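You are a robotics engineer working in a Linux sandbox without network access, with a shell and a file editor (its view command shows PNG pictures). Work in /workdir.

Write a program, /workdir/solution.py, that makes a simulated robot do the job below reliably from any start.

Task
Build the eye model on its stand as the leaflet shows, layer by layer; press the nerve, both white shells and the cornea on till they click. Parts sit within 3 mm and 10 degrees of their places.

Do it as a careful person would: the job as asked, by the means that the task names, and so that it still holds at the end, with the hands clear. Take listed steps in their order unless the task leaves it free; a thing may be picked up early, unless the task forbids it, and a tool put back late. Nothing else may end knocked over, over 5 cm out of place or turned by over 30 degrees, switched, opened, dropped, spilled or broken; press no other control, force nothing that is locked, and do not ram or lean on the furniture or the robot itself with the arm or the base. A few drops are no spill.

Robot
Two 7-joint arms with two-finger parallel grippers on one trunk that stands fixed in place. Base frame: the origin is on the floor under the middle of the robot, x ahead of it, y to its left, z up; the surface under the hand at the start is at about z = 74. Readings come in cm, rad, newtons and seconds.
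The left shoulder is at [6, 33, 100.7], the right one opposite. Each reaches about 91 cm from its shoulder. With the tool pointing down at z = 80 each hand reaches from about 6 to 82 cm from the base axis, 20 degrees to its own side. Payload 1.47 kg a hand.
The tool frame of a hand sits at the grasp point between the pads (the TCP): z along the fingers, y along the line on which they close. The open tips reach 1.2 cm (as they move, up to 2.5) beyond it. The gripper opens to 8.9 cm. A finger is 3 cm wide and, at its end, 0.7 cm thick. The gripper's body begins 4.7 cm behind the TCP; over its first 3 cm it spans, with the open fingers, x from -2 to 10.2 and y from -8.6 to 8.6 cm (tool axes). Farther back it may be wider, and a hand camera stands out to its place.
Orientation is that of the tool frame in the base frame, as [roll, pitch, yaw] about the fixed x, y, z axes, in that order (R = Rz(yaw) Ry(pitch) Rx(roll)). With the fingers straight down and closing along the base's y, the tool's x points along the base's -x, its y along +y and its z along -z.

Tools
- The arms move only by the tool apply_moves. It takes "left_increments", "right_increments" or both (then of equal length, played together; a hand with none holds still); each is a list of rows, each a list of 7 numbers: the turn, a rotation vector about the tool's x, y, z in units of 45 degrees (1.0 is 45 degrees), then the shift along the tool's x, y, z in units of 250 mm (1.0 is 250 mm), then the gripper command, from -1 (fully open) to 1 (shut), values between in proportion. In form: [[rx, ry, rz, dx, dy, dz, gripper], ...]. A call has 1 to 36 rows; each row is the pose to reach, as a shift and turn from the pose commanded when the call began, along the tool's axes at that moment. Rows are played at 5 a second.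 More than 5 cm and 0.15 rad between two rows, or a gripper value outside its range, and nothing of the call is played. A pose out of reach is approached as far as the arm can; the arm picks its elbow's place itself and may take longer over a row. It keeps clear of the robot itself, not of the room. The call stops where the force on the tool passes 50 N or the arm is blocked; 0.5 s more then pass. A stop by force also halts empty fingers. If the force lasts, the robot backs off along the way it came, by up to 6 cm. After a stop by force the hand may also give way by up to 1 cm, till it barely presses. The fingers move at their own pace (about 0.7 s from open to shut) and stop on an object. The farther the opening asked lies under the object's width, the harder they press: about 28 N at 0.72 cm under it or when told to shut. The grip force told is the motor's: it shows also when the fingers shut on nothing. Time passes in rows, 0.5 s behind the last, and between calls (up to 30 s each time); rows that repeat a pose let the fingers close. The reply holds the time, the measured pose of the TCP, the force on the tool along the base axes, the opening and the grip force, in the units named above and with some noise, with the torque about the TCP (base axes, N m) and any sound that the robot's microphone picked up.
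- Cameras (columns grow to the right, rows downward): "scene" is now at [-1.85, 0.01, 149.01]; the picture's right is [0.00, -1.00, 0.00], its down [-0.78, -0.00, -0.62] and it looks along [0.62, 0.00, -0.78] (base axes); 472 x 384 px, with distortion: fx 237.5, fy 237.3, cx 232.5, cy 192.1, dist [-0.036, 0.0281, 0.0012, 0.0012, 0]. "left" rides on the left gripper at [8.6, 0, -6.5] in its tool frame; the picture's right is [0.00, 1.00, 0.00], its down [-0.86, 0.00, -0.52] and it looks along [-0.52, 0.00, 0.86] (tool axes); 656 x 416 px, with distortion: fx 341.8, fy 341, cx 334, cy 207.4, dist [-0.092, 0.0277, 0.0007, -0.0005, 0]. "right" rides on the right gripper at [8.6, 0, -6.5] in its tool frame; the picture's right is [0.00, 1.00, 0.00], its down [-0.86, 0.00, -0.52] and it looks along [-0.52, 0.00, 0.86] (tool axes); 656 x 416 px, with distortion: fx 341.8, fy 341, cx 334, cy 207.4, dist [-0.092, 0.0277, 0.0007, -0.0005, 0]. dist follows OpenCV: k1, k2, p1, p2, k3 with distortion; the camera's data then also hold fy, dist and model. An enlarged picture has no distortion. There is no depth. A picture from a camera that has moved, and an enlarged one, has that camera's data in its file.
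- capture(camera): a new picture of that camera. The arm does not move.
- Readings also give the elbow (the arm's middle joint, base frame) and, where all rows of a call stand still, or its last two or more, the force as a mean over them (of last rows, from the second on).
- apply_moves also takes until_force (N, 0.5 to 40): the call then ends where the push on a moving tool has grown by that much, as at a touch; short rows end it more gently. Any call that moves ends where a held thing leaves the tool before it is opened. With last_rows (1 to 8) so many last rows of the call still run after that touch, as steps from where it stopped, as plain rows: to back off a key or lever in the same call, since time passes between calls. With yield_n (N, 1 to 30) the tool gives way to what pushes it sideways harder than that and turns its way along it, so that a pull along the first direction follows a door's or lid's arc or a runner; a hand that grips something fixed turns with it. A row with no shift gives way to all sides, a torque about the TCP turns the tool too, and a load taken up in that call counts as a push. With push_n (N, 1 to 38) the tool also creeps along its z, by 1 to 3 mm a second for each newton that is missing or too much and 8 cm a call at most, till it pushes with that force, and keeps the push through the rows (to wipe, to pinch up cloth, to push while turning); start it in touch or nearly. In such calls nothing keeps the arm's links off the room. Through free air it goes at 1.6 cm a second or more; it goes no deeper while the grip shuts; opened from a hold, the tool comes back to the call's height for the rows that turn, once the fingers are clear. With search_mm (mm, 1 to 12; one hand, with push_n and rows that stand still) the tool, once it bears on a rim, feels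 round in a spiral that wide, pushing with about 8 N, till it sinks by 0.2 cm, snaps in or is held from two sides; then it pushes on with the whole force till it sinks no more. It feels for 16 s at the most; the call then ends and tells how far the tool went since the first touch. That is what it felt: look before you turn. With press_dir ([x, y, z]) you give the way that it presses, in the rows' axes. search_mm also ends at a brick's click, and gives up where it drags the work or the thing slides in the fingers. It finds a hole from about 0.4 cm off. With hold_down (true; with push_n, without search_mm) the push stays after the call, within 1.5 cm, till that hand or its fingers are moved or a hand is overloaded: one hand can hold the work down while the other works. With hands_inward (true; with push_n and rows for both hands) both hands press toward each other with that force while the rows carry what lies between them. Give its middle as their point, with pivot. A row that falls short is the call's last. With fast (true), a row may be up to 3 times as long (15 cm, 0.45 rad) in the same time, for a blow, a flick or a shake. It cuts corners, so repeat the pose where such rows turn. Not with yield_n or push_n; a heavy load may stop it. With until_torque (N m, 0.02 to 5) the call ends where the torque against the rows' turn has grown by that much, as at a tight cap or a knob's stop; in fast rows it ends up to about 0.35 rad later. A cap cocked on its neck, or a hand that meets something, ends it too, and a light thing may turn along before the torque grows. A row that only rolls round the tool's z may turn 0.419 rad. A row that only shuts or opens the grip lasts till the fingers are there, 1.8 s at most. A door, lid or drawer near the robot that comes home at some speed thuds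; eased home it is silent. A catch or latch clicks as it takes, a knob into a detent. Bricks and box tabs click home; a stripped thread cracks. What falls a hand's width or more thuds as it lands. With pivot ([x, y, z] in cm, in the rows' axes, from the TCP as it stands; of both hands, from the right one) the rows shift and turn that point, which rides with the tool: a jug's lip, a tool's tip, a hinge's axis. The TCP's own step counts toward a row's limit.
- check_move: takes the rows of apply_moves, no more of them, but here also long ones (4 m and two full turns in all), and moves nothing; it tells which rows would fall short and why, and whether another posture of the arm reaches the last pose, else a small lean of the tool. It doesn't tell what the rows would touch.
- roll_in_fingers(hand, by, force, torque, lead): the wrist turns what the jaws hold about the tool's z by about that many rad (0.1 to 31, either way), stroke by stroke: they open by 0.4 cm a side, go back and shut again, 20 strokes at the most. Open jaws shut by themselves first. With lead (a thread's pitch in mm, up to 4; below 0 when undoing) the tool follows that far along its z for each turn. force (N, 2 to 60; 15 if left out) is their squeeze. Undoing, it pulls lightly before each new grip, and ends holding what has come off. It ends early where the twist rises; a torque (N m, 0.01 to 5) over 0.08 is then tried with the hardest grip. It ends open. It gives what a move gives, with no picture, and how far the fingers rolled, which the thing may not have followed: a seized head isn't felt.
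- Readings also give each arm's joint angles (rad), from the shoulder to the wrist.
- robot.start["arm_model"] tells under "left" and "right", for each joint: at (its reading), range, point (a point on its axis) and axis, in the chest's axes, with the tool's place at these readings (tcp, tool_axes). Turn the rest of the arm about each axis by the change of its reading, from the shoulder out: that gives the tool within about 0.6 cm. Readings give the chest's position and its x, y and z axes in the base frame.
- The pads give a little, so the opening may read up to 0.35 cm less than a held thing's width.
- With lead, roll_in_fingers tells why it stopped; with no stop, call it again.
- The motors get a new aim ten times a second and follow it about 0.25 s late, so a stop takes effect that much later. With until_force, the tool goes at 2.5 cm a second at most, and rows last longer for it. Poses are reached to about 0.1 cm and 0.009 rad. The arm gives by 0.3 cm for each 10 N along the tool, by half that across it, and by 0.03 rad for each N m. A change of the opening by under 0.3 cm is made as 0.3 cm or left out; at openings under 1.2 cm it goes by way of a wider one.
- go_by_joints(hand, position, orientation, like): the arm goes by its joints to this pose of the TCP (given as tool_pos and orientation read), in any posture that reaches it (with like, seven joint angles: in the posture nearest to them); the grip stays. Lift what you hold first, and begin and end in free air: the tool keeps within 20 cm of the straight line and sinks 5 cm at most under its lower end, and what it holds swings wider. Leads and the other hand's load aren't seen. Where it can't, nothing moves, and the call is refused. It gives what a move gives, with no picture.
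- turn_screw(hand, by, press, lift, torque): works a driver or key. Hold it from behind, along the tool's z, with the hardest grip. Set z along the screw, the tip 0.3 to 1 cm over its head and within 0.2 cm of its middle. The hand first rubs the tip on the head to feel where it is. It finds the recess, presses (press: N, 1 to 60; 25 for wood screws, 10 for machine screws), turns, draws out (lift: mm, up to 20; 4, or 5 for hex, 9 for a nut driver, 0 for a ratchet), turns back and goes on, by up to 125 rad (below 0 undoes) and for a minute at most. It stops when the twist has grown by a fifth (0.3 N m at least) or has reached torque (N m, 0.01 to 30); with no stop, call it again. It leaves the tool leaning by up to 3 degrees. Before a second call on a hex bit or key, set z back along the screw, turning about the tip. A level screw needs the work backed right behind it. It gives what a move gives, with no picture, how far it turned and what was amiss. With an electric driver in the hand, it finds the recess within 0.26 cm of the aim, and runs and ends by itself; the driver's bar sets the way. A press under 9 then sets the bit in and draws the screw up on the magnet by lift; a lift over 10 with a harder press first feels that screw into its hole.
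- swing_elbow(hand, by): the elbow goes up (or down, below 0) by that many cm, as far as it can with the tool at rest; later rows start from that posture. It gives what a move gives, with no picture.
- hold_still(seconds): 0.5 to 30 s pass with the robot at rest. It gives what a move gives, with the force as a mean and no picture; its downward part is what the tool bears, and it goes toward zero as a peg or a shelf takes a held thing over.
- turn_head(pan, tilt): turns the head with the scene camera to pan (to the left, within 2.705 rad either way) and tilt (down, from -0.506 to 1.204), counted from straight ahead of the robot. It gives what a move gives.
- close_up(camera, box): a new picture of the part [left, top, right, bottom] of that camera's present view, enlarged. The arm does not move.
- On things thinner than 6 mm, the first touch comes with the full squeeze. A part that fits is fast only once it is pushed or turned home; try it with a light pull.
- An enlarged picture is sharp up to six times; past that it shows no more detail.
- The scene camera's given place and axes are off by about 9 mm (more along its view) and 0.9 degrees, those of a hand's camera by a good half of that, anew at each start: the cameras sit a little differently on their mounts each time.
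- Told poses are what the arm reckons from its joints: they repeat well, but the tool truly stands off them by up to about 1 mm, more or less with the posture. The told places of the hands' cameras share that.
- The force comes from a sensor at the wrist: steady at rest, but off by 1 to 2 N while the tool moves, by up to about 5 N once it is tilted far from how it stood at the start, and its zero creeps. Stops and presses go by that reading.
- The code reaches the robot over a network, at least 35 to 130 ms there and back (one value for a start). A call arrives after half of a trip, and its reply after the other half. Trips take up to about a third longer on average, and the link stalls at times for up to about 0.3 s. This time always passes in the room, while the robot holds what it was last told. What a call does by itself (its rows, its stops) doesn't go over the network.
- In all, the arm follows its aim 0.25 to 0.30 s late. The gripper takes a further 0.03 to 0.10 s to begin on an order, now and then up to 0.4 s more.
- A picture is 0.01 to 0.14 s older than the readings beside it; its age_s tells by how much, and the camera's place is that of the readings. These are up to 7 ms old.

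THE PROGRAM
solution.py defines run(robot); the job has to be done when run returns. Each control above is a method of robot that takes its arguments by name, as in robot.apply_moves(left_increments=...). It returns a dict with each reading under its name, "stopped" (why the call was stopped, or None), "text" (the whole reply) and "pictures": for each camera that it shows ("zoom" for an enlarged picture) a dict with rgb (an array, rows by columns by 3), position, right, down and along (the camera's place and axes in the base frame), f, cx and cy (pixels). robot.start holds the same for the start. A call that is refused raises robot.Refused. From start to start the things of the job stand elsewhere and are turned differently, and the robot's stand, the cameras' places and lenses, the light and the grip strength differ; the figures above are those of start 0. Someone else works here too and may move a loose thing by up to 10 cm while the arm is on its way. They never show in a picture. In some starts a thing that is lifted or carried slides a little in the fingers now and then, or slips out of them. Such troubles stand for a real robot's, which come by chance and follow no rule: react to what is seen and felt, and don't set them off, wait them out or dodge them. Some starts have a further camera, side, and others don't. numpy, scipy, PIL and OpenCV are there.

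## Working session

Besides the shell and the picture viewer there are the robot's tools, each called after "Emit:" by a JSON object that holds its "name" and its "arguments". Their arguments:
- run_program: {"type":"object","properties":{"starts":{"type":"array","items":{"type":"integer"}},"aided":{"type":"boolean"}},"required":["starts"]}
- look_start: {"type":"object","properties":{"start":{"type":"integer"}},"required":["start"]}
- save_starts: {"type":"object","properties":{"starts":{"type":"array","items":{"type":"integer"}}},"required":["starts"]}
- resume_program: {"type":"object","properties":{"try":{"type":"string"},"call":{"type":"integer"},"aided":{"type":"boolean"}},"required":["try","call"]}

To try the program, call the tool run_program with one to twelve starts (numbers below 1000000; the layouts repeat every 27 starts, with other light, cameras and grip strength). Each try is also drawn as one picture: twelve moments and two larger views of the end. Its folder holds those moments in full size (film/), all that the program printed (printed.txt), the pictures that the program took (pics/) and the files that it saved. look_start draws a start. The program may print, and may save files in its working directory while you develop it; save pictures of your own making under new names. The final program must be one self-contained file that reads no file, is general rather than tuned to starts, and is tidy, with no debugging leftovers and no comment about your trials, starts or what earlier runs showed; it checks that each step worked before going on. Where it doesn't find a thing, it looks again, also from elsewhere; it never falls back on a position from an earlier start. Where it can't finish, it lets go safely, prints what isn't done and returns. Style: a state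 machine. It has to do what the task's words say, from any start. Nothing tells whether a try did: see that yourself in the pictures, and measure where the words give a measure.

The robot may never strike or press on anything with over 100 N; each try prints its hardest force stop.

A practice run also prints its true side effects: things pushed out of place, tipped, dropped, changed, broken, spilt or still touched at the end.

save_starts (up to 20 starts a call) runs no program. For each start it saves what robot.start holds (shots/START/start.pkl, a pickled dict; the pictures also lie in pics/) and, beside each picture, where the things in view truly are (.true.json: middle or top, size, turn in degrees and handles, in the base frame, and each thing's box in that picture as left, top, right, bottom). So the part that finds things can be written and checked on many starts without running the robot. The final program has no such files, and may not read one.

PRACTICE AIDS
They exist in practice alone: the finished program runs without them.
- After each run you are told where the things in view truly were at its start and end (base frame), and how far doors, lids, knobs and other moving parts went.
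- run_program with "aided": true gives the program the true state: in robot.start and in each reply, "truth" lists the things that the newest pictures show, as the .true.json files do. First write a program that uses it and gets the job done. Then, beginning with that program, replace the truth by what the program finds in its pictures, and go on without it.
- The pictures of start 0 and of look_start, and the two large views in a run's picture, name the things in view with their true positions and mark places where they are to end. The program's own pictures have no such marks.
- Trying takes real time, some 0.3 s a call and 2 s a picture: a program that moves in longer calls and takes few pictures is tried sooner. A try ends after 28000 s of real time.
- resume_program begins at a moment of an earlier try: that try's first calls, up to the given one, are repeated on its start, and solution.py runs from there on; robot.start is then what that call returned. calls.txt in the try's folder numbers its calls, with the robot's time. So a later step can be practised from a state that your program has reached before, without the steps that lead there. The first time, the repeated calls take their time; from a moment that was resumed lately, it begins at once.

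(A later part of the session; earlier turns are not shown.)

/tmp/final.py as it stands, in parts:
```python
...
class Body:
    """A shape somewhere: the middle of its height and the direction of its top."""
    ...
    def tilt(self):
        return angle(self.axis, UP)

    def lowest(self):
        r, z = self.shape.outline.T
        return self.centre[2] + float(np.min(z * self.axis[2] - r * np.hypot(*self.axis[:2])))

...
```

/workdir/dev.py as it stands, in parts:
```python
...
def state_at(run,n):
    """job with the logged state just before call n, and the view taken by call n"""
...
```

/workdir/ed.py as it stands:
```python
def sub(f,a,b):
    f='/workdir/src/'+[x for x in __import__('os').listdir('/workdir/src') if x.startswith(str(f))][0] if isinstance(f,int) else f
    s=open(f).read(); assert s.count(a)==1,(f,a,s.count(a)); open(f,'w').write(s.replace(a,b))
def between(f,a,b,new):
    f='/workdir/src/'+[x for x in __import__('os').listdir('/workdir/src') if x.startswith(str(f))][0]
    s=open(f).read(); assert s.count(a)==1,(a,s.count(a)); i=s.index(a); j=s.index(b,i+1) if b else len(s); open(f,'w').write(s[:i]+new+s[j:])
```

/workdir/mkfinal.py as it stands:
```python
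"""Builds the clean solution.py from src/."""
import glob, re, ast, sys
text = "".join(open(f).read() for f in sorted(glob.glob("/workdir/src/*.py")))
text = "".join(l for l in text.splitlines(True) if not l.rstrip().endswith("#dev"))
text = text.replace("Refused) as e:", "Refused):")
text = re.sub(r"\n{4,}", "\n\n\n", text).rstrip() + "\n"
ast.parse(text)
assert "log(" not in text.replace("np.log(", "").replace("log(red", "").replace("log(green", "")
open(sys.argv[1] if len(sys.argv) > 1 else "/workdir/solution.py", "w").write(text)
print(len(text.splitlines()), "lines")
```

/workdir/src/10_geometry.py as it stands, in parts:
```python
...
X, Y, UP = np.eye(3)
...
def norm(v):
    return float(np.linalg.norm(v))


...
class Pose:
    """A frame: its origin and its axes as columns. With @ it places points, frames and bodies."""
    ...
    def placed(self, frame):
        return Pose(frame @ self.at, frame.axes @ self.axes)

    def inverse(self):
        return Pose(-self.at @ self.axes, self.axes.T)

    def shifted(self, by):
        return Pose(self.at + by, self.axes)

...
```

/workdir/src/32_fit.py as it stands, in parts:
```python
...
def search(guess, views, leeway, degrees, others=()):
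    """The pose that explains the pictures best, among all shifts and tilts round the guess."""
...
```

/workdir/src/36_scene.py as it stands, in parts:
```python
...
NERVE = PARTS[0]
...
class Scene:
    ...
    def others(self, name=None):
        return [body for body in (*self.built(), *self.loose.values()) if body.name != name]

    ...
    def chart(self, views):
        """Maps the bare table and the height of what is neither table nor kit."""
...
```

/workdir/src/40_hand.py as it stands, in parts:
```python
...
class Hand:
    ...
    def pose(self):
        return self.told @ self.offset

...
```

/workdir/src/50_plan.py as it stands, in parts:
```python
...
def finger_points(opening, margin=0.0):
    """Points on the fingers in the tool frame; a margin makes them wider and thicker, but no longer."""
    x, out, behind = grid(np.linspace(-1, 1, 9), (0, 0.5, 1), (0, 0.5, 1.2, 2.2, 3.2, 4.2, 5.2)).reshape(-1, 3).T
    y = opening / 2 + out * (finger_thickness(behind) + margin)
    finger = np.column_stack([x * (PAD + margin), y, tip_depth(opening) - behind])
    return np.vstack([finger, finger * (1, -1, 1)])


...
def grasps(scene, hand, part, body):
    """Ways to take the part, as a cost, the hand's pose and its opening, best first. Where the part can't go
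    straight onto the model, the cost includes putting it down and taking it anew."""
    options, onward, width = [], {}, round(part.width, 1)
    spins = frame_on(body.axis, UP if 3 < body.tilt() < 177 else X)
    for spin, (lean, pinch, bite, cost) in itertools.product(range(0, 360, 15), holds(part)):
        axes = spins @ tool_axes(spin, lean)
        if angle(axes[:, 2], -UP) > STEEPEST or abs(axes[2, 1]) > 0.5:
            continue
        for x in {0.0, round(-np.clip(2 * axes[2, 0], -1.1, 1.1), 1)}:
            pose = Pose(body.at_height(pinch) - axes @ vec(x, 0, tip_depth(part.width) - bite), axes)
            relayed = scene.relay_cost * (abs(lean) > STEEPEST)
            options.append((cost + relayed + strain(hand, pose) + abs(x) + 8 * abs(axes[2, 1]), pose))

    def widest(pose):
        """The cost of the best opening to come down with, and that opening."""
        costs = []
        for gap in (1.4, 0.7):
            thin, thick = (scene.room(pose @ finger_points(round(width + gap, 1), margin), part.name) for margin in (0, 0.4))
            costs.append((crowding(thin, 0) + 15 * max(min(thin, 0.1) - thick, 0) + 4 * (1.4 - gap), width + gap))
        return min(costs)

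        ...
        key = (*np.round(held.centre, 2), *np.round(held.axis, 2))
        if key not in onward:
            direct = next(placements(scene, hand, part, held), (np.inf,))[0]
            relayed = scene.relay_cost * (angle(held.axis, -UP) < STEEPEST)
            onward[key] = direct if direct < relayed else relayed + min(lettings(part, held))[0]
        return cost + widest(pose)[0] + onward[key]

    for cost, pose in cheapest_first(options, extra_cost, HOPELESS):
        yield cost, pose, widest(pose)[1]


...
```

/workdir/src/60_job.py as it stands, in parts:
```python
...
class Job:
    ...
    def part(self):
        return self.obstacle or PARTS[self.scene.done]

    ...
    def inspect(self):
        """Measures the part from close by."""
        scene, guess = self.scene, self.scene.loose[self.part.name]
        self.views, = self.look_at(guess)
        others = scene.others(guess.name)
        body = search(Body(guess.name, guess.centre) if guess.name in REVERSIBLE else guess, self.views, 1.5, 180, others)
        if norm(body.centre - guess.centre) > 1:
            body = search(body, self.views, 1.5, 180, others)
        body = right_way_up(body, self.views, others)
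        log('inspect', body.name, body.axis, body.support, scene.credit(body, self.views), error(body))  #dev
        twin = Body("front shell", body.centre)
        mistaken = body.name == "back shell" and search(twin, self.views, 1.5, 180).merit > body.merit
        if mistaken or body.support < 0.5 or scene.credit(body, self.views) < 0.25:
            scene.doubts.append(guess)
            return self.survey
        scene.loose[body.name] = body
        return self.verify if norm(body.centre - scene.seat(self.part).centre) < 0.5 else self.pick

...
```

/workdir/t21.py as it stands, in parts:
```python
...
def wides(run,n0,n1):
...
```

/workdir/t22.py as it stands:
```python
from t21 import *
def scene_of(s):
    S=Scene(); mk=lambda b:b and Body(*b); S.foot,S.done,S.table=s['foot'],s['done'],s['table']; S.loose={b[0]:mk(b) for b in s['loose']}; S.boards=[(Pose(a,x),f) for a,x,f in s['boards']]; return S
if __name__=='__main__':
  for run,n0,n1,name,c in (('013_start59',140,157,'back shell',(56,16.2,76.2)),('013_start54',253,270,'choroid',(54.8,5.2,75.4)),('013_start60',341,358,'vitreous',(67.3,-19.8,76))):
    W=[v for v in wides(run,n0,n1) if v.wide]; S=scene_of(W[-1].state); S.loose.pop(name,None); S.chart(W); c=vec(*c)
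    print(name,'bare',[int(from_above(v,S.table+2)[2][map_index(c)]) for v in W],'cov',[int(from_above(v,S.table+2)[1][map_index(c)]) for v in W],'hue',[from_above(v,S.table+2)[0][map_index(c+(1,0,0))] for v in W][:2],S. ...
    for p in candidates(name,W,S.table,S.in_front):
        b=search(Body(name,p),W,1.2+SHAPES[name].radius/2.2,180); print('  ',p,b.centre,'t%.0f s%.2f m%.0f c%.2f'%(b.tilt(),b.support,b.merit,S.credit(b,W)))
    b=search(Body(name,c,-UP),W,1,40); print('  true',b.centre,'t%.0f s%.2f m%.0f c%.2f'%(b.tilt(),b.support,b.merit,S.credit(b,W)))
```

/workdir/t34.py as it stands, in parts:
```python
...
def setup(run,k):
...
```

View /tmp/a.png

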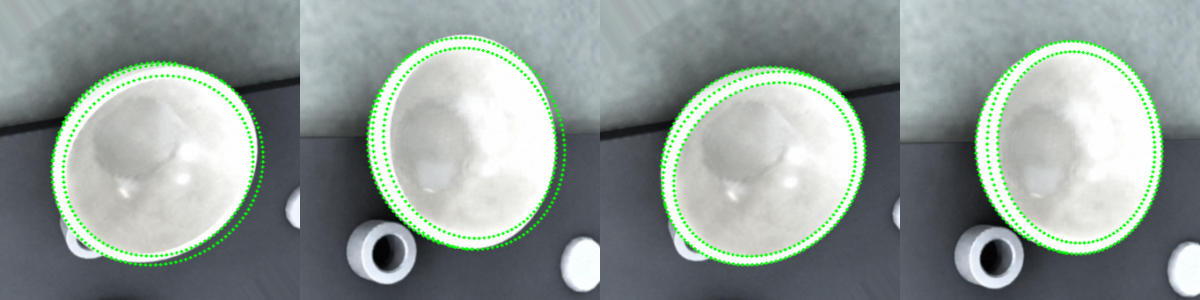

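```bash
cd /workdir && python - <<'E'
from ed import *
sub(60,'''        if norm(body.centre - guess.centre) > 1:
            body = search(body, self.views, 1.5, 180, others)
''','''        if norm(body.centre - guess.centre) > 1 or body.support < 0.7:
            body = max(body, search(Body(body.name, body.centre), self.views, 1.5, 180, others), key=lambda one: one.merit)
''')
sub(50,'''    options, onward, width = [], {}, round(part.width, 1)
''','''    options, onward, width = [], {}, round(part.width, 1)
    sunk = np.clip(scene.table - body.lowest(), 0, 0.3)  # an error, in the part's height as likely as in the table's
    body = body.placed(Pose(UP * sunk))
''')
sub(50,"        yield cost, pose, widest(pose)[1]","        yield cost, pose.shifted(-UP * sunk / 2), widest(pose)[1]")
E
cat > t39.py <<'E'
from t34 import *
V=[v for v in wides('023_start148',111,117)]; S=scene_of(V[-1].state); g=S.loose['back shell']; O=S.others('back shell')
f=search(g,V,1.5,180,O); f2=search(Body(f.name,f.centre),V,1.5,180,O); print(f.merit,f2.merit,f2.centre,f2.tilt(),f2.support)
S0,W=setup('023_start168',0)
for n in (68,89,110,131,152):
    job,v=state_at('023_start168',n); S=job.scene; S.chart(W); c,p,o=next(grasps(S,job.hand,NERVE,S.loose['nerve'])); print(n,'%.1f'%c,(p.inverse()@S.loose['nerve']).axis,(p.inverse()@S.loose['nerve']).centre,'tips %.2f'%((p@finger_points(1.6))[:,2].min()-74))
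E
python t39.py; grep -h calibrated runs/02[23]*/dev.txt | awk '{print $(NF-2)}' | tr -d ']' | tr '\n' ' '
```

```text
24.92081090299387 177.61952584955844 [58.99 17.76 76.54] 0.26582574279518245 0.6396166842247771
68 20.1 [-0.71  0.   -0.71] [-0.56 -0.    2.82] tips 0.22
89 20.1 [-0.71 -0.   -0.71] [-0.54  0.    2.81] tips 0.25
110 20.1 [-0.71  0.   -0.71] [-0.55 -0.    2.81] tips 0.24
131 20.1 [-0.71  0.   -0.71] [-0.55 -0.    2.82] tips 0.23
152 20.1 [-0.71 -0.   -0.71] [-0.54  0.    2.81] tips 0.25
-0.02 -0.03 -0.11 -0.06 0.03 -0.09 0.07 0.04 0.06 -0.02 -0.01 0.03 -0.03 0.02 -0.03 -0.00 0.02 0.13 0.00 0.00 0.00 0.02 0.02 -0.09 0.01 0.00 0.02 0.01 0.06 0.01 -0.06 -0.01 -0.04 0.04 -0.00 0.05 -0.07 0.02 0.01 -0.05 0.05 0.13 -0.03 -0.00 0.01 0.04 0.05 0.03 
```

```bash
cd /workdir && python mkfinal.py && python unused.py solution.py && awk 'length>125' solution.py; grep -n -E 'truth|open\(|pickle|#dev|print' solution.py; rm -rf src_ctx8c; cp -r src src_ctx8c; cp solution.py final_v1.py
```

```text
1906 lines
undefined set()
933:    def may_be_printed(self, body, views):
958:                doubts += 2 * (away > 1 and self.may_be_printed(body, views))
1902:        print("Not done: " + "; ".join(faults) + "." if faults else "The eye model is built.")
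```

Emit:
{"name": "run_program", "arguments": {"starts": [14,15,16,17,18,19,20,21,22,23,24,25]}}

```text
start 14: the program ran to its end; ended at 575 s after 514 calls; force stops 0; side effects: none; picture: runs/024_start14/film.png
truly, at the start (base frame, cm): model stand middle [58.1, 1.0, 75.2], turned 112.0 degrees; choroid cup middle [59.1, 15.1, 75.8], turned 87.0 degrees; retina cup middle [75.9, -9.8, 76.2], turned -72.0 degrees; vitreous body middle [66.7, -14.6, 76.3], turned -102.0 degrees; model lens middle [60.5, -12.2, 76.0], turned -90.0 degrees; ciliary ring middle [59.8, 23.2, 75.3], turned 161.0 degrees; iris disc middle [68.3, 17.0, 75.8], turned -83.0 degrees; optic nerve middle [68.5, 28.2, 75.6], turned -71.0 degrees; back sclera shell middle [76.5, 29.7, 76.5], turned -20.0 degrees; front sclera shell middle [76.6, -25.2, 75.8], turned 169.0 degrees; cornea middle [58.3, -20.7, 75.5], turned 110.0 degrees; right model board middle [66.7, -16.7, 74.8], turned -90.0 degrees; left model board middle [68.8, 21.6, 74.9], turned -83.0 degrees; eye model leaflet middle [91.4, -2.6, 87.3], turned -89.0 degrees
truly, at the end (base frame, cm): model stand middle [58.1, 1.0, 75.2], turned 112.0 degrees; choroid cup middle [58.1, 1.0, 81.8], turned 29.0 degrees; retina cup middle [58.1, 1.0, 82.1], turned -65.0 degrees; vitreous body middle [58.1, 1.0, 82.4], turned -38.0 degrees; model lens middle [58.1, 1.0, 84.0], turned -68.0 degrees; ciliary ring middle [58.1, 1.0, 84.2], turned 142.0 degrees; iris disc middle [58.1, 1.0, 84.7], turned -100.0 degrees; optic nerve middle [58.1, 1.0, 77.7], turned -142.0 degrees; back sclera shell middle [58.1, 1.0, 81.1], turned -55.0 degrees; front sclera shell middle [58.1, 1.0, 84.1], turned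 169.0 degrees; cornea middle [58.1, 1.0, 85.8], turned 130.0 degrees; orange t-shirt middle [65.2, 48.7, 76.8], its own corners (two of the hem, then the upper outer ends) [[58.9, 50.5, 74.2], [61.7, 41.8, 74.2], [64.8, 39.1, 74.1], [60.8, 57.0, 74.1]], the middle of its top edge [75.1, 46.6, 74.2], 20% lying open
The eye model is built.

start 15: the program ran to its end; ended at 621 s after 574 calls; force stops 0; side effects: none; picture: runs/024_start15/film.png
truly, at the start (base frame, cm): model stand middle [63.9, 3.5, 75.2], turned -94.0 degrees; choroid cup middle [75.7, 17.0, 76.2], turned -94.0 degrees; retina cup middle [74.8, -14.3, 76.2], turned 145.0 degrees; vitreous body middle [65.1, -21.2, 76.2], turned 64.0 degrees; model lens middle [59.4, -12.4, 76.0], turned -92.0 degrees; ciliary ring middle [57.2, 21.3, 75.3], turned -153.0 degrees; iris disc middle [65.4, 15.8, 75.8], turned -88.0 degrees; optic nerve middle [64.3, 19.7, 75.6], turned 149.0 degrees; back sclera shell middle [69.2, 27.1, 76.5], turned -56.0 degrees; front sclera shell middle [74.7, -25.2, 75.8], turned -84.0 degrees; cornea middle [66.6, -9.0, 75.5], turned -35.0 degrees; right model board middle [65.5, -17.1, 74.8], turned -92.0 degrees; left model board middle [66.2, 20.4, 74.9], turned -88.0 degrees
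truly, at the end (base frame, cm): model stand middle [63.9, 3.5, 75.2], turned -94.0 degrees; choroid cup middle [63.8, 3.5, 81.8], turned -89.0 degrees; retina cup middle [63.8, 3.5, 82.1], turned 164.0 degrees; vitreous body middle [63.8, 3.5, 82.4], turned 84.0 degrees; model lens middle [63.9, 3.5, 84.0], turned -70.0 degrees; ciliary ring middle [63.8, 3.5, 84.2], turned -163.0 degrees; iris disc middle [63.8, 3.5, 84.7], turned -26.0 degrees; optic nerve middle [63.9, 3.5, 77.7], turned -158.0 degrees; back sclera shell middle [63.9, 3.5, 81.1], turned -81.0 degrees; front sclera shell middle [63.9, 3.5, 84.1], turned -56.0 degrees; cornea middle [63.9, 3.5, 85.8], turned -16.0 degrees; orange t-shirt middle [65.2, 48.7, 76.8], its own corners (two of the hem, then the upper outer ends) [[58.9, 50.5, 74.2], [61.7, 41.8, 74.2], [64.8, 39.1, 74.1], [60.8, 57.0, 74.1]], the middle of its top edge [75.1, 46.6, 74.2], 20% lying open
The eye model is built.

start 16: the program ran to its end; ended at 633 s after 544 calls; force stops 0; side effects: none; picture: runs/024_start16/film.png
truly, at the start (base frame, cm): model stand middle [63.3, 7.0, 75.2], turned 95.0 degrees; choroid cup middle [72.3, 22.7, 75.8], turned 144.0 degrees; retina cup middle [67.6, -4.4, 76.2], turned -97.0 degrees; vitreous body middle [60.6, -1.9, 75.6], turned 63.0 degrees; model lens middle [55.5, -6.7, 76.0], turned -94.0 degrees; ciliary ring middle [57.7, 35.4, 75.1], turned 70.0 degrees; iris disc middle [60.7, 21.8, 75.8], turned -90.0 degrees; optic nerve middle [55.6, 25.8, 75.6], turned 16.0 degrees; back sclera shell middle [69.4, 36.8, 75.8], turned 46.0 degrees; front sclera shell middle [69.8, -13.9, 76.1], turned 1.0 degrees; cornea middle [52.6, -17.9, 75.5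], turned -130.0 degrees; left model board middle [61.7, 26.3, 74.9], turned -90.0 degrees; orange t-shirt middle [60.2, 53.7, 76.8], its own corners (two of the hem, then the upper outer ends) [[53.9, 55.5, 74.2], [56.7, 46.8, 74.2], [59.8, 44.1, 74.1], [55.8, 61.9, 74.1]], the middle of its top edge [70.1, 51.6, 74.2], 20% lying open; right model board middle [61.4, -11.6, 74.8], turned -94.0 degrees
truly, at the end (base frame, cm): model stand middle [63.3, 7.0, 75.2], turned 95.0 degrees; choroid cup middle [63.3, 7.1, 81.8], turned 168.0 degrees; retina cup middle [63.3, 7.1, 82.1], turned -90.0 degrees; vitreous body middle [63.3, 7.1, 82.4], turned 1.0 degrees; model lens middle [63.3, 7.0, 84.0], turned -88.0 degrees; ciliary ring middle [63.3, 7.1, 84.2], turned 7.0 degrees; iris disc middle [63.3, 7.0, 84.7], turned -99.0 degrees; optic nerve middle [63.3, 7.0, 77.7], turned -149.0 degrees; back sclera shell middle [63.3, 7.0, 81.1], turned -2.0 degrees; front sclera shell middle [63.3, 7.0, 84.1], turned 21.0 degrees; cornea middle [63.3, 7.0, 85.8], turned -110.0 degrees; orange t-shirt middle [60.2, 53.7, 76.8], its own corners (two of the hem, then the upper outer ends) [[53.9, 55.5, 74.2], [56.7, 46.8, 74.2], [59.8, 44.1, 74.1], [55.8, 61.9, 74.1]], the middle of its top edge [70.1, 51.6, 74.2], 20% lying open; left model board middle [61.7, 26.3, 74.9], turned -90.0 degrees
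The eye model is built.

start 17: the program ran to its end; ended at 651 s after 547 calls; force stops 0; side effects: none; picture: runs/024_start17/film.png
truly, at the start (base frame, cm): model stand middle [56.5, 3.7, 75.2], turned -76.0 degrees; choroid cup middle [70.7, 11.9, 75.8], turned 140.0 degrees; retina cup middle [67.6, -9.8, 76.3], turned 136.0 degrees; vitreous body middle [61.2, -12.2, 76.2], turned -90.0 degrees; model lens middle [55.5, -12.2, 76.0], turned -90.0 degrees; ciliary ring middle [57.2, 25.5, 75.3], turned -90.0 degrees; iris disc middle [60.7, 16.8, 75.8], turned -90.0 degrees; optic nerve middle [49.6, 15.4, 74.8], turned 176.0 degrees; back sclera shell middle [64.7, 26.8, 76.5], turned -67.0 degrees; front sclera shell middle [64.7, -20.8, 76.1], turned -172.0 degrees; cornea middle [57.7, -19.2, 75.6], turned -37.0 degrees; left model board middle [61.7, 21.3, 74.9], turned -90.0 degrees; right model board middle [61.7, -16.7, 74.8], turned -90.0 degrees; orange t-shirt middle [60.2, 48.7, 76.8], its own corners (two of the hem, then the upper outer ends) [[53.9, 50.5, 74.2], [56.7, 41.8, 74.2], [59.8, 39.1, 74.1], [55.8, 56.9, 74.1]], the middle of its top edge [70.1, 46.6, 74.2], 20% lying open
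truly, at the end (base frame, cm): model stand middle [56.5, 3.7, 75.2], turned -76.0 degrees; choroid cup middle [56.5, 3.7, 81.8], turned 25.0 degrees; retina cup middle [56.5, 3.8, 82.1], turned 144.0 degrees; vitreous body middle [56.5, 3.8, 82.4], turned -70.0 degrees; model lens middle [56.5, 3.8, 84.0], turned -87.0 degrees; ciliary ring middle [56.6, 3.8, 84.2], turned -100.0 degrees; iris disc middle [56.5, 3.7, 84.7], turned 173.0 degrees; optic nerve middle [56.5, 3.7, 77.7], turned -36.0 degrees; back sclera shell middle [56.5, 3.7, 81.1], turned -102.0 degrees; front sclera shell middle [56.5, 3.7, 84.1], turned -152.0 degrees; cornea middle [56.5, 3.7, 85.8], turned -21.0 degrees; orange t-shirt middle [60.2, 48.7, 76.8], its own corners (two of the hem, then the upper outer ends) [[53.9, 50.5, 74.2], [56.7, 41.8, 74.2], [59.8, 39.1, 74.1], [55.8, 56.9, 74.1]], the middle of its top edge [70.1, 46.6, 74.2], 20% lying open; left model board middle [61.7, 21.3, 74.9], turned -90.0 degrees; right model board middle [61.7, -16.7, 74.8], turned -90.0 degrees
The eye model is built.

start 18: the program ran to its end; ended at 586 s after 512 calls; force stops 0; side effects: none; picture: runs/024_start18/film.png
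truly, at the start (base frame, cm): model stand middle [51.0, -7.1, 75.2], turned 2.0 degrees; choroid cup middle [60.7, 5.6, 76.2], turned -97.0 degrees; retina cup middle [65.0, -20.8, 76.3], turned 46.0 degrees; vitreous body middle [62.2, -28.9, 76.2], turned 90.0 degrees; model lens middle [50.6, -21.4, 76.0], turned -90.0 degrees; ciliary ring middle [53.6, 12.0, 75.3], turned 111.0 degrees; iris disc middle [54.8, 6.3, 75.8], turned -97.0 degrees; optic nerve middle [49.8, 1.5, 75.1], turned -138.0 degrees; back sclera shell middle [64.4, 17.1, 76.5], turned 84.0 degrees; front sclera shell middle [52.5, -34.5, 76.1], turned 107.0 degrees; cornea middle [49.7, -27.5, 75.5], turned -57.0 degrees; left model board middle [56.4, 10.7, 74.9], turned -97.0 degrees; right model board middle [56.9, -25.8, 74.8], turned -90.0 degrees
truly, at the end (base frame, cm): model stand middle [51.0, -7.1, 75.2], turned 2.0 degrees; choroid cup middle [51.0, -7.1, 81.8], turned -113.0 degrees; retina cup middle [51.0, -7.1, 82.1], turned 55.0 degrees; vitreous body middle [51.0, -7.1, 82.4], turned 115.0 degrees; model lens middle [51.1, -7.2, 84.0], turned -80.0 degrees; ciliary ring middle [51.1, -7.1, 84.2], turned -23.0 degrees; iris disc middle [51.1, -7.1, 84.7], turned -135.0 degrees; optic nerve middle [51.0, -7.1, 77.7], turned 164.0 degrees; back sclera shell middle [51.0, -7.1, 81.1], turned 55.0 degrees; front sclera shell middle [51.0, -7.1, 84.1], turned 176.0 degrees; cornea middle [51.0, -7.1, 85.8], turned -37.0 degrees; orange t-shirt middle [55.2, 38.7, 76.8], its own corners (two of the hem, then the upper outer ends) [[48.9, 40.5, 74.2], [51.8, 31.8, 74.2], [54.8, 29.1, 74.1], [50.8, 46.9, 74.1]], the middle of its top edge [65.2, 36.6, 74.2], 20% lying open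; right model board middle [56.9, -25.8, 74.8], turned -90.0 degrees
The eye model is built.

start 19: the program ran to its end; ended at 744 s after 634 calls; force stops 0; side effects: none; picture: runs/024_start19/film.png
truly, at the start (base frame, cm): model stand middle [60.0, 12.2, 75.2], turned -111.0 degrees; choroid cup middle [76.1, 23.5, 76.2], turned -6.0 degrees; retina cup middle [75.8, -9.1, 76.2], turned -94.0 degrees; vitreous body middle [68.2, -4.9, 76.2], turned -93.0 degrees; model lens middle [62.6, -4.6, 76.0], turned -93.0 degrees; ciliary ring middle [59.7, 34.6, 75.3], turned 62.0 degrees; iris disc middle [66.2, 26.9, 75.8], turned -91.0 degrees; optic nerve middle [59.7, 29.5, 75.6], turned -127.0 degrees; back sclera shell middle [69.0, 37.8, 76.5], turned 90.0 degrees; front sclera shell middle [66.6, -14.7, 76.2], turned 178.0 degrees; cornea middle [59.1, -12.0, 75.5], turned -148.0 degrees; right model board middle [68.5, -9.4, 74.8], turned -93.0 degrees
truly, at the end (base frame, cm): model stand middle [60.0, 12.2, 75.2], turned -111.0 degrees; model lens middle [60.0, 12.2, 84.0], turned -78.0 degrees; ciliary ring middle [60.0, 12.2, 84.2], turned 38.0 degrees; iris disc middle [60.0, 12.2, 84.7], turned -119.0 degrees; back sclera shell middle [60.0, 12.2, 81.1], turned 65.0 degrees; front sclera shell middle [60.0, 12.2, 84.1], turned -151.0 degrees; cornea middle [60.0, 12.2, 85.8], turned 161.0 degrees; orange t-shirt middle [65.2, 58.7, 76.8], its own corners (two of the hem, then the upper outer ends) [[58.9, 60.5, 74.2], [61.8, 51.7, 74.2], [64.8, 49.1, 74.1], [60.8, 66.9, 74.1]], the middle of its top edge [75.2, 56.6, 74.2], 20% lying open; left model board middle [67.3, 31.4, 74.9], turned -91.0 degrees
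The eye model is built.

start 20: the program ran to its end; ended at 565 s after 510 calls; force stops 0; side effects: none; picture: runs/024_start20/film.png
truly, at the start (base frame, cm): model stand middle [52.7, -2.6, 75.2], turned 114.0 degrees; choroid cup middle [61.7, 11.8, 76.2], turned -90.0 degrees; retina cup middle [64.5, -19.0, 76.2], turned -97.0 degrees; vitreous body middle [58.5, -18.2, 76.2], turned -97.0 degrees; model lens middle [52.9, -17.5, 76.0], turned -97.0 degrees; ciliary ring middle [49.7, 24.7, 75.3], turned -46.0 degrees; iris disc middle [55.7, 11.8, 75.8], turned -90.0 degrees; optic nerve middle [42.3, 20.8, 74.8], turned -62.0 degrees; back sclera shell middle [65.9, 19.4, 76.5], turned -162.0 degrees; front sclera shell middle [62.4, -27.5, 76.1], turned -97.0 degrees; cornea middle [55.3, -23.1, 75.5], turned -80.0 degrees; left model board middle [56.7, 16.3, 74.9], turned -90.0 degrees; right model board middle [58.4, -22.7, 74.8], turned -97.0 degrees; orange t-shirt middle [55.2, 43.7, 76.8], its own corners (two of the hem, then the upper outer ends) [[48.9, 45.5, 74.2], [51.7, 36.8, 74.2], [54.8, 34.1, 74.1], [50.8, 51.9, 74.1]], the middle of its top edge [65.1, 41.6, 74.2], 20% lying open; eye model leaflet middle [84.8, 2.7, 87.3], turned -82.0 degrees
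truly, at the end (base frame, cm): model stand middle [52.7, -2.6, 75.2], turned 114.0 degrees; choroid cup middle [52.8, -2.6, 81.8], turned -110.0 degrees; retina cup middle [52.8, -2.6, 82.1], turned -67.0 degrees; vitreous body middle [52.8, -2.6, 82.4], turned -79.0 degrees; model lens middle [52.8, -2.6, 84.0], turned -78.0 degrees; ciliary ring middle [52.7, -2.7, 84.2], turned -111.0 degrees; iris disc middle [52.7, -2.7, 84.7], turned -175.0 degrees; optic nerve middle [52.7, -2.6, 77.7], turned -159.0 degrees; back sclera shell middle [52.7, -2.6, 81.1], turned 178.0 degrees; front sclera shell middle [52.7, -2.6, 84.1], turned -19.0 degrees; cornea middle [52.7, -2.6, 85.8], turned -59.0 degrees; orange t-shirt middle [55.2, 43.7, 76.8], its own corners (two of the hem, then the upper outer ends) [[48.9, 45.5, 74.2], [51.7, 36.8, 74.2], [54.8, 34.1, 74.1], [50.8, 51.9, 74.1]], the middle of its top edge [65.1, 41.6, 74.2], 20% lying open; right model board middle [58.4, -22.7, 74.8], turned -97.0 degrees; left model board middle [56.7, 16.3, 74.9], turned -90.0 degrees
The eye model is built.

start 21: the program ran to its end; ended at 636 s after 544 calls; force stops 0; side effects: none; picture: runs/024_start21/film.png
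truly, at the start (base frame, cm): model stand middle [49.9, 2.4, 75.2], turned 96.0 degrees; choroid cup middle [46.2, 21.5, 75.8], turned -118.0 degrees; retina cup middle [65.4, -13.7, 76.2], turned 19.0 degrees; vitreous body middle [59.0, -14.1, 76.2], turned 175.0 degrees; model lens middle [50.5, -12.2, 76.0], turned -90.0 degrees; ciliary ring middle [46.9, 13.8, 75.1], turned 168.0 degrees; iris disc middle [55.4, 16.7, 75.8], turned -94.0 degrees; optic nerve middle [48.7, 27.3, 75.6], turned 5.0 degrees; back sclera shell middle [61.3, 27.5, 76.5], turned 44.0 degrees; front sclera shell middle [66.6, -25.6, 75.8], turned 10.0 degrees; cornea middle [52.9, -7.5, 75.2], turned 119.0 degrees; right model board middle [56.7, -16.7, 74.8], turned -90.0 degrees; left model board middle [56.7, 21.1, 74.9], turned -94.0 degrees; orange t-shirt middle [55.2, 48.7, 76.8], its own corners (two of the hem, then the upper outer ends) [[48.9, 50.5, 74.2], [51.7, 41.8, 74.2], [54.8, 39.1, 74.1], [50.8, 56.9, 74.1]], the middle of its top edge [65.1, 46.6, 74.2], 20% lying open
truly, at the end (base frame, cm): model stand middle [49.9, 2.4, 75.2], turned 96.0 degrees; choroid cup middle [49.9, 2.4, 81.8], turned -133.0 degrees; retina cup middle [49.9, 2.4, 82.1], turned 38.0 degrees; vitreous body middle [49.9, 2.4, 82.4], turned -166.0 degrees; model lens middle [50.0, 2.4, 84.0], turned -86.0 degrees; ciliary ring middle [50.0, 2.4, 84.2], turned 156.0 degrees; iris disc middle [50.1, 2.4, 84.7], turned -115.0 degrees; back sclera shell middle [49.9, 2.4, 81.1], turned 9.0 degrees; front sclera shell middle [49.9, 2.4, 84.1], turned 44.0 degrees; cornea middle [49.9, 2.4, 85.8], turned 26.0 degrees; orange t-shirt middle [55.2, 48.7, 76.8], its own corners (two of the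 hem, then the upper outer ends) [[48.9, 50.5, 74.2], [51.7, 41.8, 74.2], [54.8, 39.1, 74.1], [50.8, 56.9, 74.1]], the middle of its top edge [65.1, 46.6, 74.2], 20% lying open; left model board middle [56.7, 21.1, 74.9], turned -94.0 degrees; right model board middle [56.7, -16.7, 74.8], turned -90.0 degrees
The eye model is built.

start 22: the program ran to its end; ended at 745 s after 629 calls; force stops 1, the hardest at 50 N; side effects: none; picture: runs/024_start22/film.png
truly, at the start (base frame, cm): model stand middle [59.0, -10.0, 75.2], turned -13.0 degrees; choroid cup middle [70.1, 4.8, 76.2], turned -99.0 degrees; retina cup middle [73.4, -23.0, 76.2], turned -92.0 degrees; vitreous body middle [66.8, -20.6, 76.3], turned -174.0 degrees; model lens middle [61.8, -22.5, 76.0], turned -92.0 degrees; ciliary ring middle [60.1, 18.7, 75.3], turned -15.0 degrees; iris disc middle [64.1, 5.8, 75.8], turned -99.0 degrees; optic nerve middle [68.7, 12.6, 75.6], turned 179.0 degrees; back sclera shell middle [72.0, 19.7, 75.8], turned 62.0 degrees; front sclera shell middle [69.1, -35.4, 76.1], turned 154.0 degrees; cornea middle [64.7, -27.1, 75.5], turned 144.0 degrees; left model board middle [65.8, 10.1, 74.9], turned -99.0 degrees
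truly, at the end (base frame, cm): model stand middle [59.0, -10.0, 75.2], turned -13.0 degrees; choroid cup middle [59.0, -10.0, 81.8], turned -103.0 degrees; retina cup middle [59.0, -10.0, 82.1], turned -81.0 degrees; vitreous body middle [59.0, -10.0, 82.4], turned -94.0 degrees; model lens middle [59.0, -10.0, 84.0], turned -82.0 degrees; ciliary ring middle [59.0, -9.9, 84.2], turned -95.0 degrees; iris disc middle [59.0, -9.8, 84.7], turned 163.0 degrees; optic nerve middle [59.0, -10.0, 77.7], turned -169.0 degrees; back sclera shell middle [59.0, -10.0, 81.1], turned 109.0 degrees; front sclera shell middle [59.0, -10.0, 84.1], turned -166.0 degrees; cornea middle [59.0, -10.0, 85.8], turned 36.0 degrees; orange t-shirt middle [65.2, 38.7, 76.8], its own corners (two of the hem, then the upper outer ends) [[58.9, 40.5, 74.2], [61.8, 31.8, 74.2], [64.8, 29.1, 74.1], [60.8, 47.0, 74.1]], the middle of its top edge [75.2, 36.6, 74.2], 20% lying open; right model board middle [67.8, -27.2, 74.8], turned -92.0 degrees
The eye model is built.

start 23: the program ran to its end; ended at 510 s after 482 calls; force stops 0; side effects: none; picture: runs/024_start23/film.png
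truly, at the start (base frame, cm): model stand middle [50.6, 8.3, 75.2], turned -154.0 degrees; choroid cup middle [63.5, 22.4, 76.2], turned 173.0 degrees; retina cup middle [65.4, -6.4, 76.2], turned -155.0 degrees; vitreous body middle [56.7, -7.9, 76.2], turned -88.0 degrees; model lens middle [51.0, -8.1, 76.0], turned -88.0 degrees; ciliary ring middle [51.2, 35.0, 75.4], turned 91.0 degrees; iris disc middle [54.3, 23.6, 75.8], turned -101.0 degrees; optic nerve middle [55.8, 33.5, 75.6], turned -124.0 degrees; back sclera shell middle [64.1, 29.8, 76.5], turned 75.0 degrees; front sclera shell middle [65.1, -20.7, 75.9], turned 80.0 degrees; cornea middle [47.5, -17.4, 75.3], turned 106.0 degrees; right model board middle [57.4, -12.4, 74.8], turned -88.0 degrees; left model board middle [56.1, 27.8, 74.9], turned -101.0 degrees; orange t-shirt middle [55.2, 53.7, 76.8], its own corners (two of the hem, then the upper outer ends) [[48.9, 55.5, 74.2], [51.7, 46.8, 74.2], [54.8, 44.1, 74.1], [50.8, 61.9, 74.1]], the middle of its top edge [65.1, 51.6, 74.2], 20% lying open
truly, at the end (base frame, cm): model stand middle [50.6, 8.3, 75.2], turned -154.0 degrees; choroid cup middle [50.7, 8.3, 81.8], turned 156.0 degrees; retina cup middle [50.7, 8.3, 82.1], turned -142.0 degrees; vitreous body middle [50.7, 8.3, 82.4], turned -76.0 degrees; model lens middle [50.8, 8.3, 84.0], turned -78.0 degrees; ciliary ring middle [50.7, 8.2, 84.2], turned 14.0 degrees; iris disc middle [50.7, 8.2, 84.7], turned -116.0 degrees; optic nerve middle [50.6, 8.3, 77.7], turned -131.0 degrees; back sclera shell middle [50.6, 8.3, 81.1], turned 51.0 degrees; front sclera shell middle [50.6, 8.3, 84.1], turned 131.0 degrees; cornea middle [50.6, 8.3, 85.8], turned 127.0 degrees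; orange t-shirt middle [55.2, 53.7, 76.8], its own corners (two of the hem, then the upper outer ends) [[48.9, 55.5, 74.2], [51.7, 46.8, 74.2], [54.8, 44.1, 74.1], [50.8, 61.9, 74.1]], the middle of its top edge [65.1, 51.6, 74.2], 20% lying open; left model board middle [56.1, 27.8, 74.9], turned -101.0 degrees
The eye model is built.

start 24: the program ran to its end; ended at 602 s after 536 calls; force stops 0; side effects: none; picture: runs/024_start24/film.png
truly, at the start (base frame, cm): model stand middle [61.5, 3.2, 75.2], turned 84.0 degrees; choroid cup middle [77.1, 12.9, 75.8], turned 141.0 degrees; retina cup middle [67.4, -11.3, 76.4], turned -178.0 degrees; vitreous body middle [56.1, -23.0, 75.7], turned 75.0 degrees; model lens middle [60.5, -12.2, 76.0], turned -90.0 degrees; ciliary ring middle [62.2, 24.0, 75.3], turned -91.0 degrees; iris disc middle [65.7, 15.3, 75.8], turned -91.0 degrees; optic nerve middle [66.1, 19.5, 75.6], turned 41.0 degrees; back sclera shell middle [72.7, 30.1, 75.8], turned 57.0 degrees; front sclera shell middle [70.3, -24.7, 76.1], turned -97.0 degrees; cornea middle [63.2, -16.9, 75.5], turned 178.0 degrees; right model board middle [66.7, -16.7, 74.8], turned -90.0 degrees; left model board middle [66.7, 19.8, 74.9], turned -91.0 degrees
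truly, at the end (base frame, cm): model stand middle [61.5, 3.2, 75.2], turned 84.0 degrees; choroid cup middle [61.4, 3.2, 81.8], turned 75.0 degrees; retina cup middle [61.4, 3.1, 82.1], turned -157.0 degrees; vitreous body middle [61.4, 3.1, 82.4], turned 51.0 degrees; model lens middle [61.4, 3.1, 84.0], turned -68.0 degrees; ciliary ring middle [61.4, 3.2, 84.2], turned -101.0 degrees; iris disc middle [61.4, 3.2, 84.7], turned -99.0 degrees; optic nerve middle [61.5, 3.2, 77.7], turned -159.0 degrees; back sclera shell middle [61.5, 3.2, 81.1], turned -12.0 degrees; front sclera shell middle [61.5, 3.2, 84.1], turned -62.0 degrees; cornea middle [61.5, 3.2, 85.8], turned -162.0 degrees; orange t-shirt middle [65.2, 48.7, 76.8], its own corners (two of the hem, then the upper outer ends) [[58.9, 50.5, 74.2], [61.7, 41.8, 74.2], [64.8, 39.1, 74.1], [60.8, 57.0, 74.1]], the middle of its top edge [75.1, 46.6, 74.2], 20% lying open
The eye model is built.

start 25: the program ran to its end; ended at 635 s after 528 calls; force stops 0; side effects: none; picture: runs/024_start25/film.png
truly, at the start (base frame, cm): model stand middle [63.5, 3.8, 75.2], turned -115.0 degrees; choroid cup middle [73.6, 18.2, 76.4], turned -107.0 degrees; retina cup middle [77.3, -18.2, 75.7], turned -103.0 degrees; vitreous body middle [65.8, -6.9, 75.6], turned 69.0 degrees; model lens middle [60.5, -12.2, 76.0], turned -90.0 degrees; ciliary ring middle [61.4, 23.0, 75.3], turned -112.0 degrees; iris disc middle [65.5, 17.3, 75.8], turned -86.0 degrees; optic nerve middle [58.4, 14.7, 75.6], turned -174.0 degrees; back sclera shell middle [72.7, 28.9, 76.5], turned 169.0 degrees; front sclera shell middle [68.0, -25.8, 76.0], turned -47.0 degrees; cornea middle [58.9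, -23.9, 75.5], turned 118.0 degrees; left model board middle [66.2, 21.8, 74.9], turned -86.0 degrees; right model board middle [66.7, -16.7, 74.8], turned -90.0 degrees
truly, at the end (base frame, cm): model stand middle [63.5, 3.8, 75.2], turned -115.0 degrees; choroid cup middle [63.5, 3.8, 81.8], turned -104.0 degrees; vitreous body middle [63.5, 3.8, 82.4], turned -5.0 degrees; model lens middle [63.5, 3.8, 84.0], turned -68.0 degrees; ciliary ring middle [63.6, 3.9, 84.2], turned 179.0 degrees; iris disc middle [63.6, 3.9, 84.7], turned 155.0 degrees; optic nerve middle [63.5, 3.8, 77.7], turned -138.0 degrees; back sclera shell middle [63.5, 3.8, 81.1], turned 144.0 degrees; front sclera shell middle [63.5, 3.8, 84.1], turned 33.0 degrees; cornea middle [63.5, 3.8, 85.8], turned 138.0 degrees; orange t-shirt middle [65.2, 48.7, 76.8], its own corners (two of the hem, then the upper outer ends) [[58.9, 50.5, 74.2], [61.7, 41.8, 74.2], [64.8, 39.1, 74.1], [60.8, 57.0, 74.1]], the middle of its top edge [75.1, 46.6, 74.2], 20% lying open; left model board middle [66.2, 21.8, 74.9], turned -86.0 degrees
The eye model is built.
```

```bash
cd /workdir && cmp solution.py final_v1.py && echo same && ls runs | tail -15 && ls runs/024_start22 && cat runs/024_start22/printed.txt && wc -l runs/024_start*/calls.txt && grep -n -i "stop" runs/024_start22/calls.txt | head -40
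```

```text
same
023_start169
023_start170
023_start171
024_start14
024_start15
024_start16
024_start17
024_start18
024_start19
024_start20
024_start21
024_start22
024_start23
024_start24
024_start25
calls.txt
film
film.png
pics
printed.txt
solution.py
The eye model is built.
   514 runs/024_start14/calls.txt
   574 runs/024_start15/calls.txt
   544 runs/024_start16/calls.txt
   547 runs/024_start17/calls.txt
   512 runs/024_start18/calls.txt
   634 runs/024_start19/calls.txt
   510 runs/024_start20/calls.txt
   544 runs/024_start21/calls.txt
   629 runs/024_start22/calls.txt
   482 runs/024_start23/calls.txt
   536 runs/024_start24/calls.txt
   528 runs/024_start25/calls.txt
  6554 total
```

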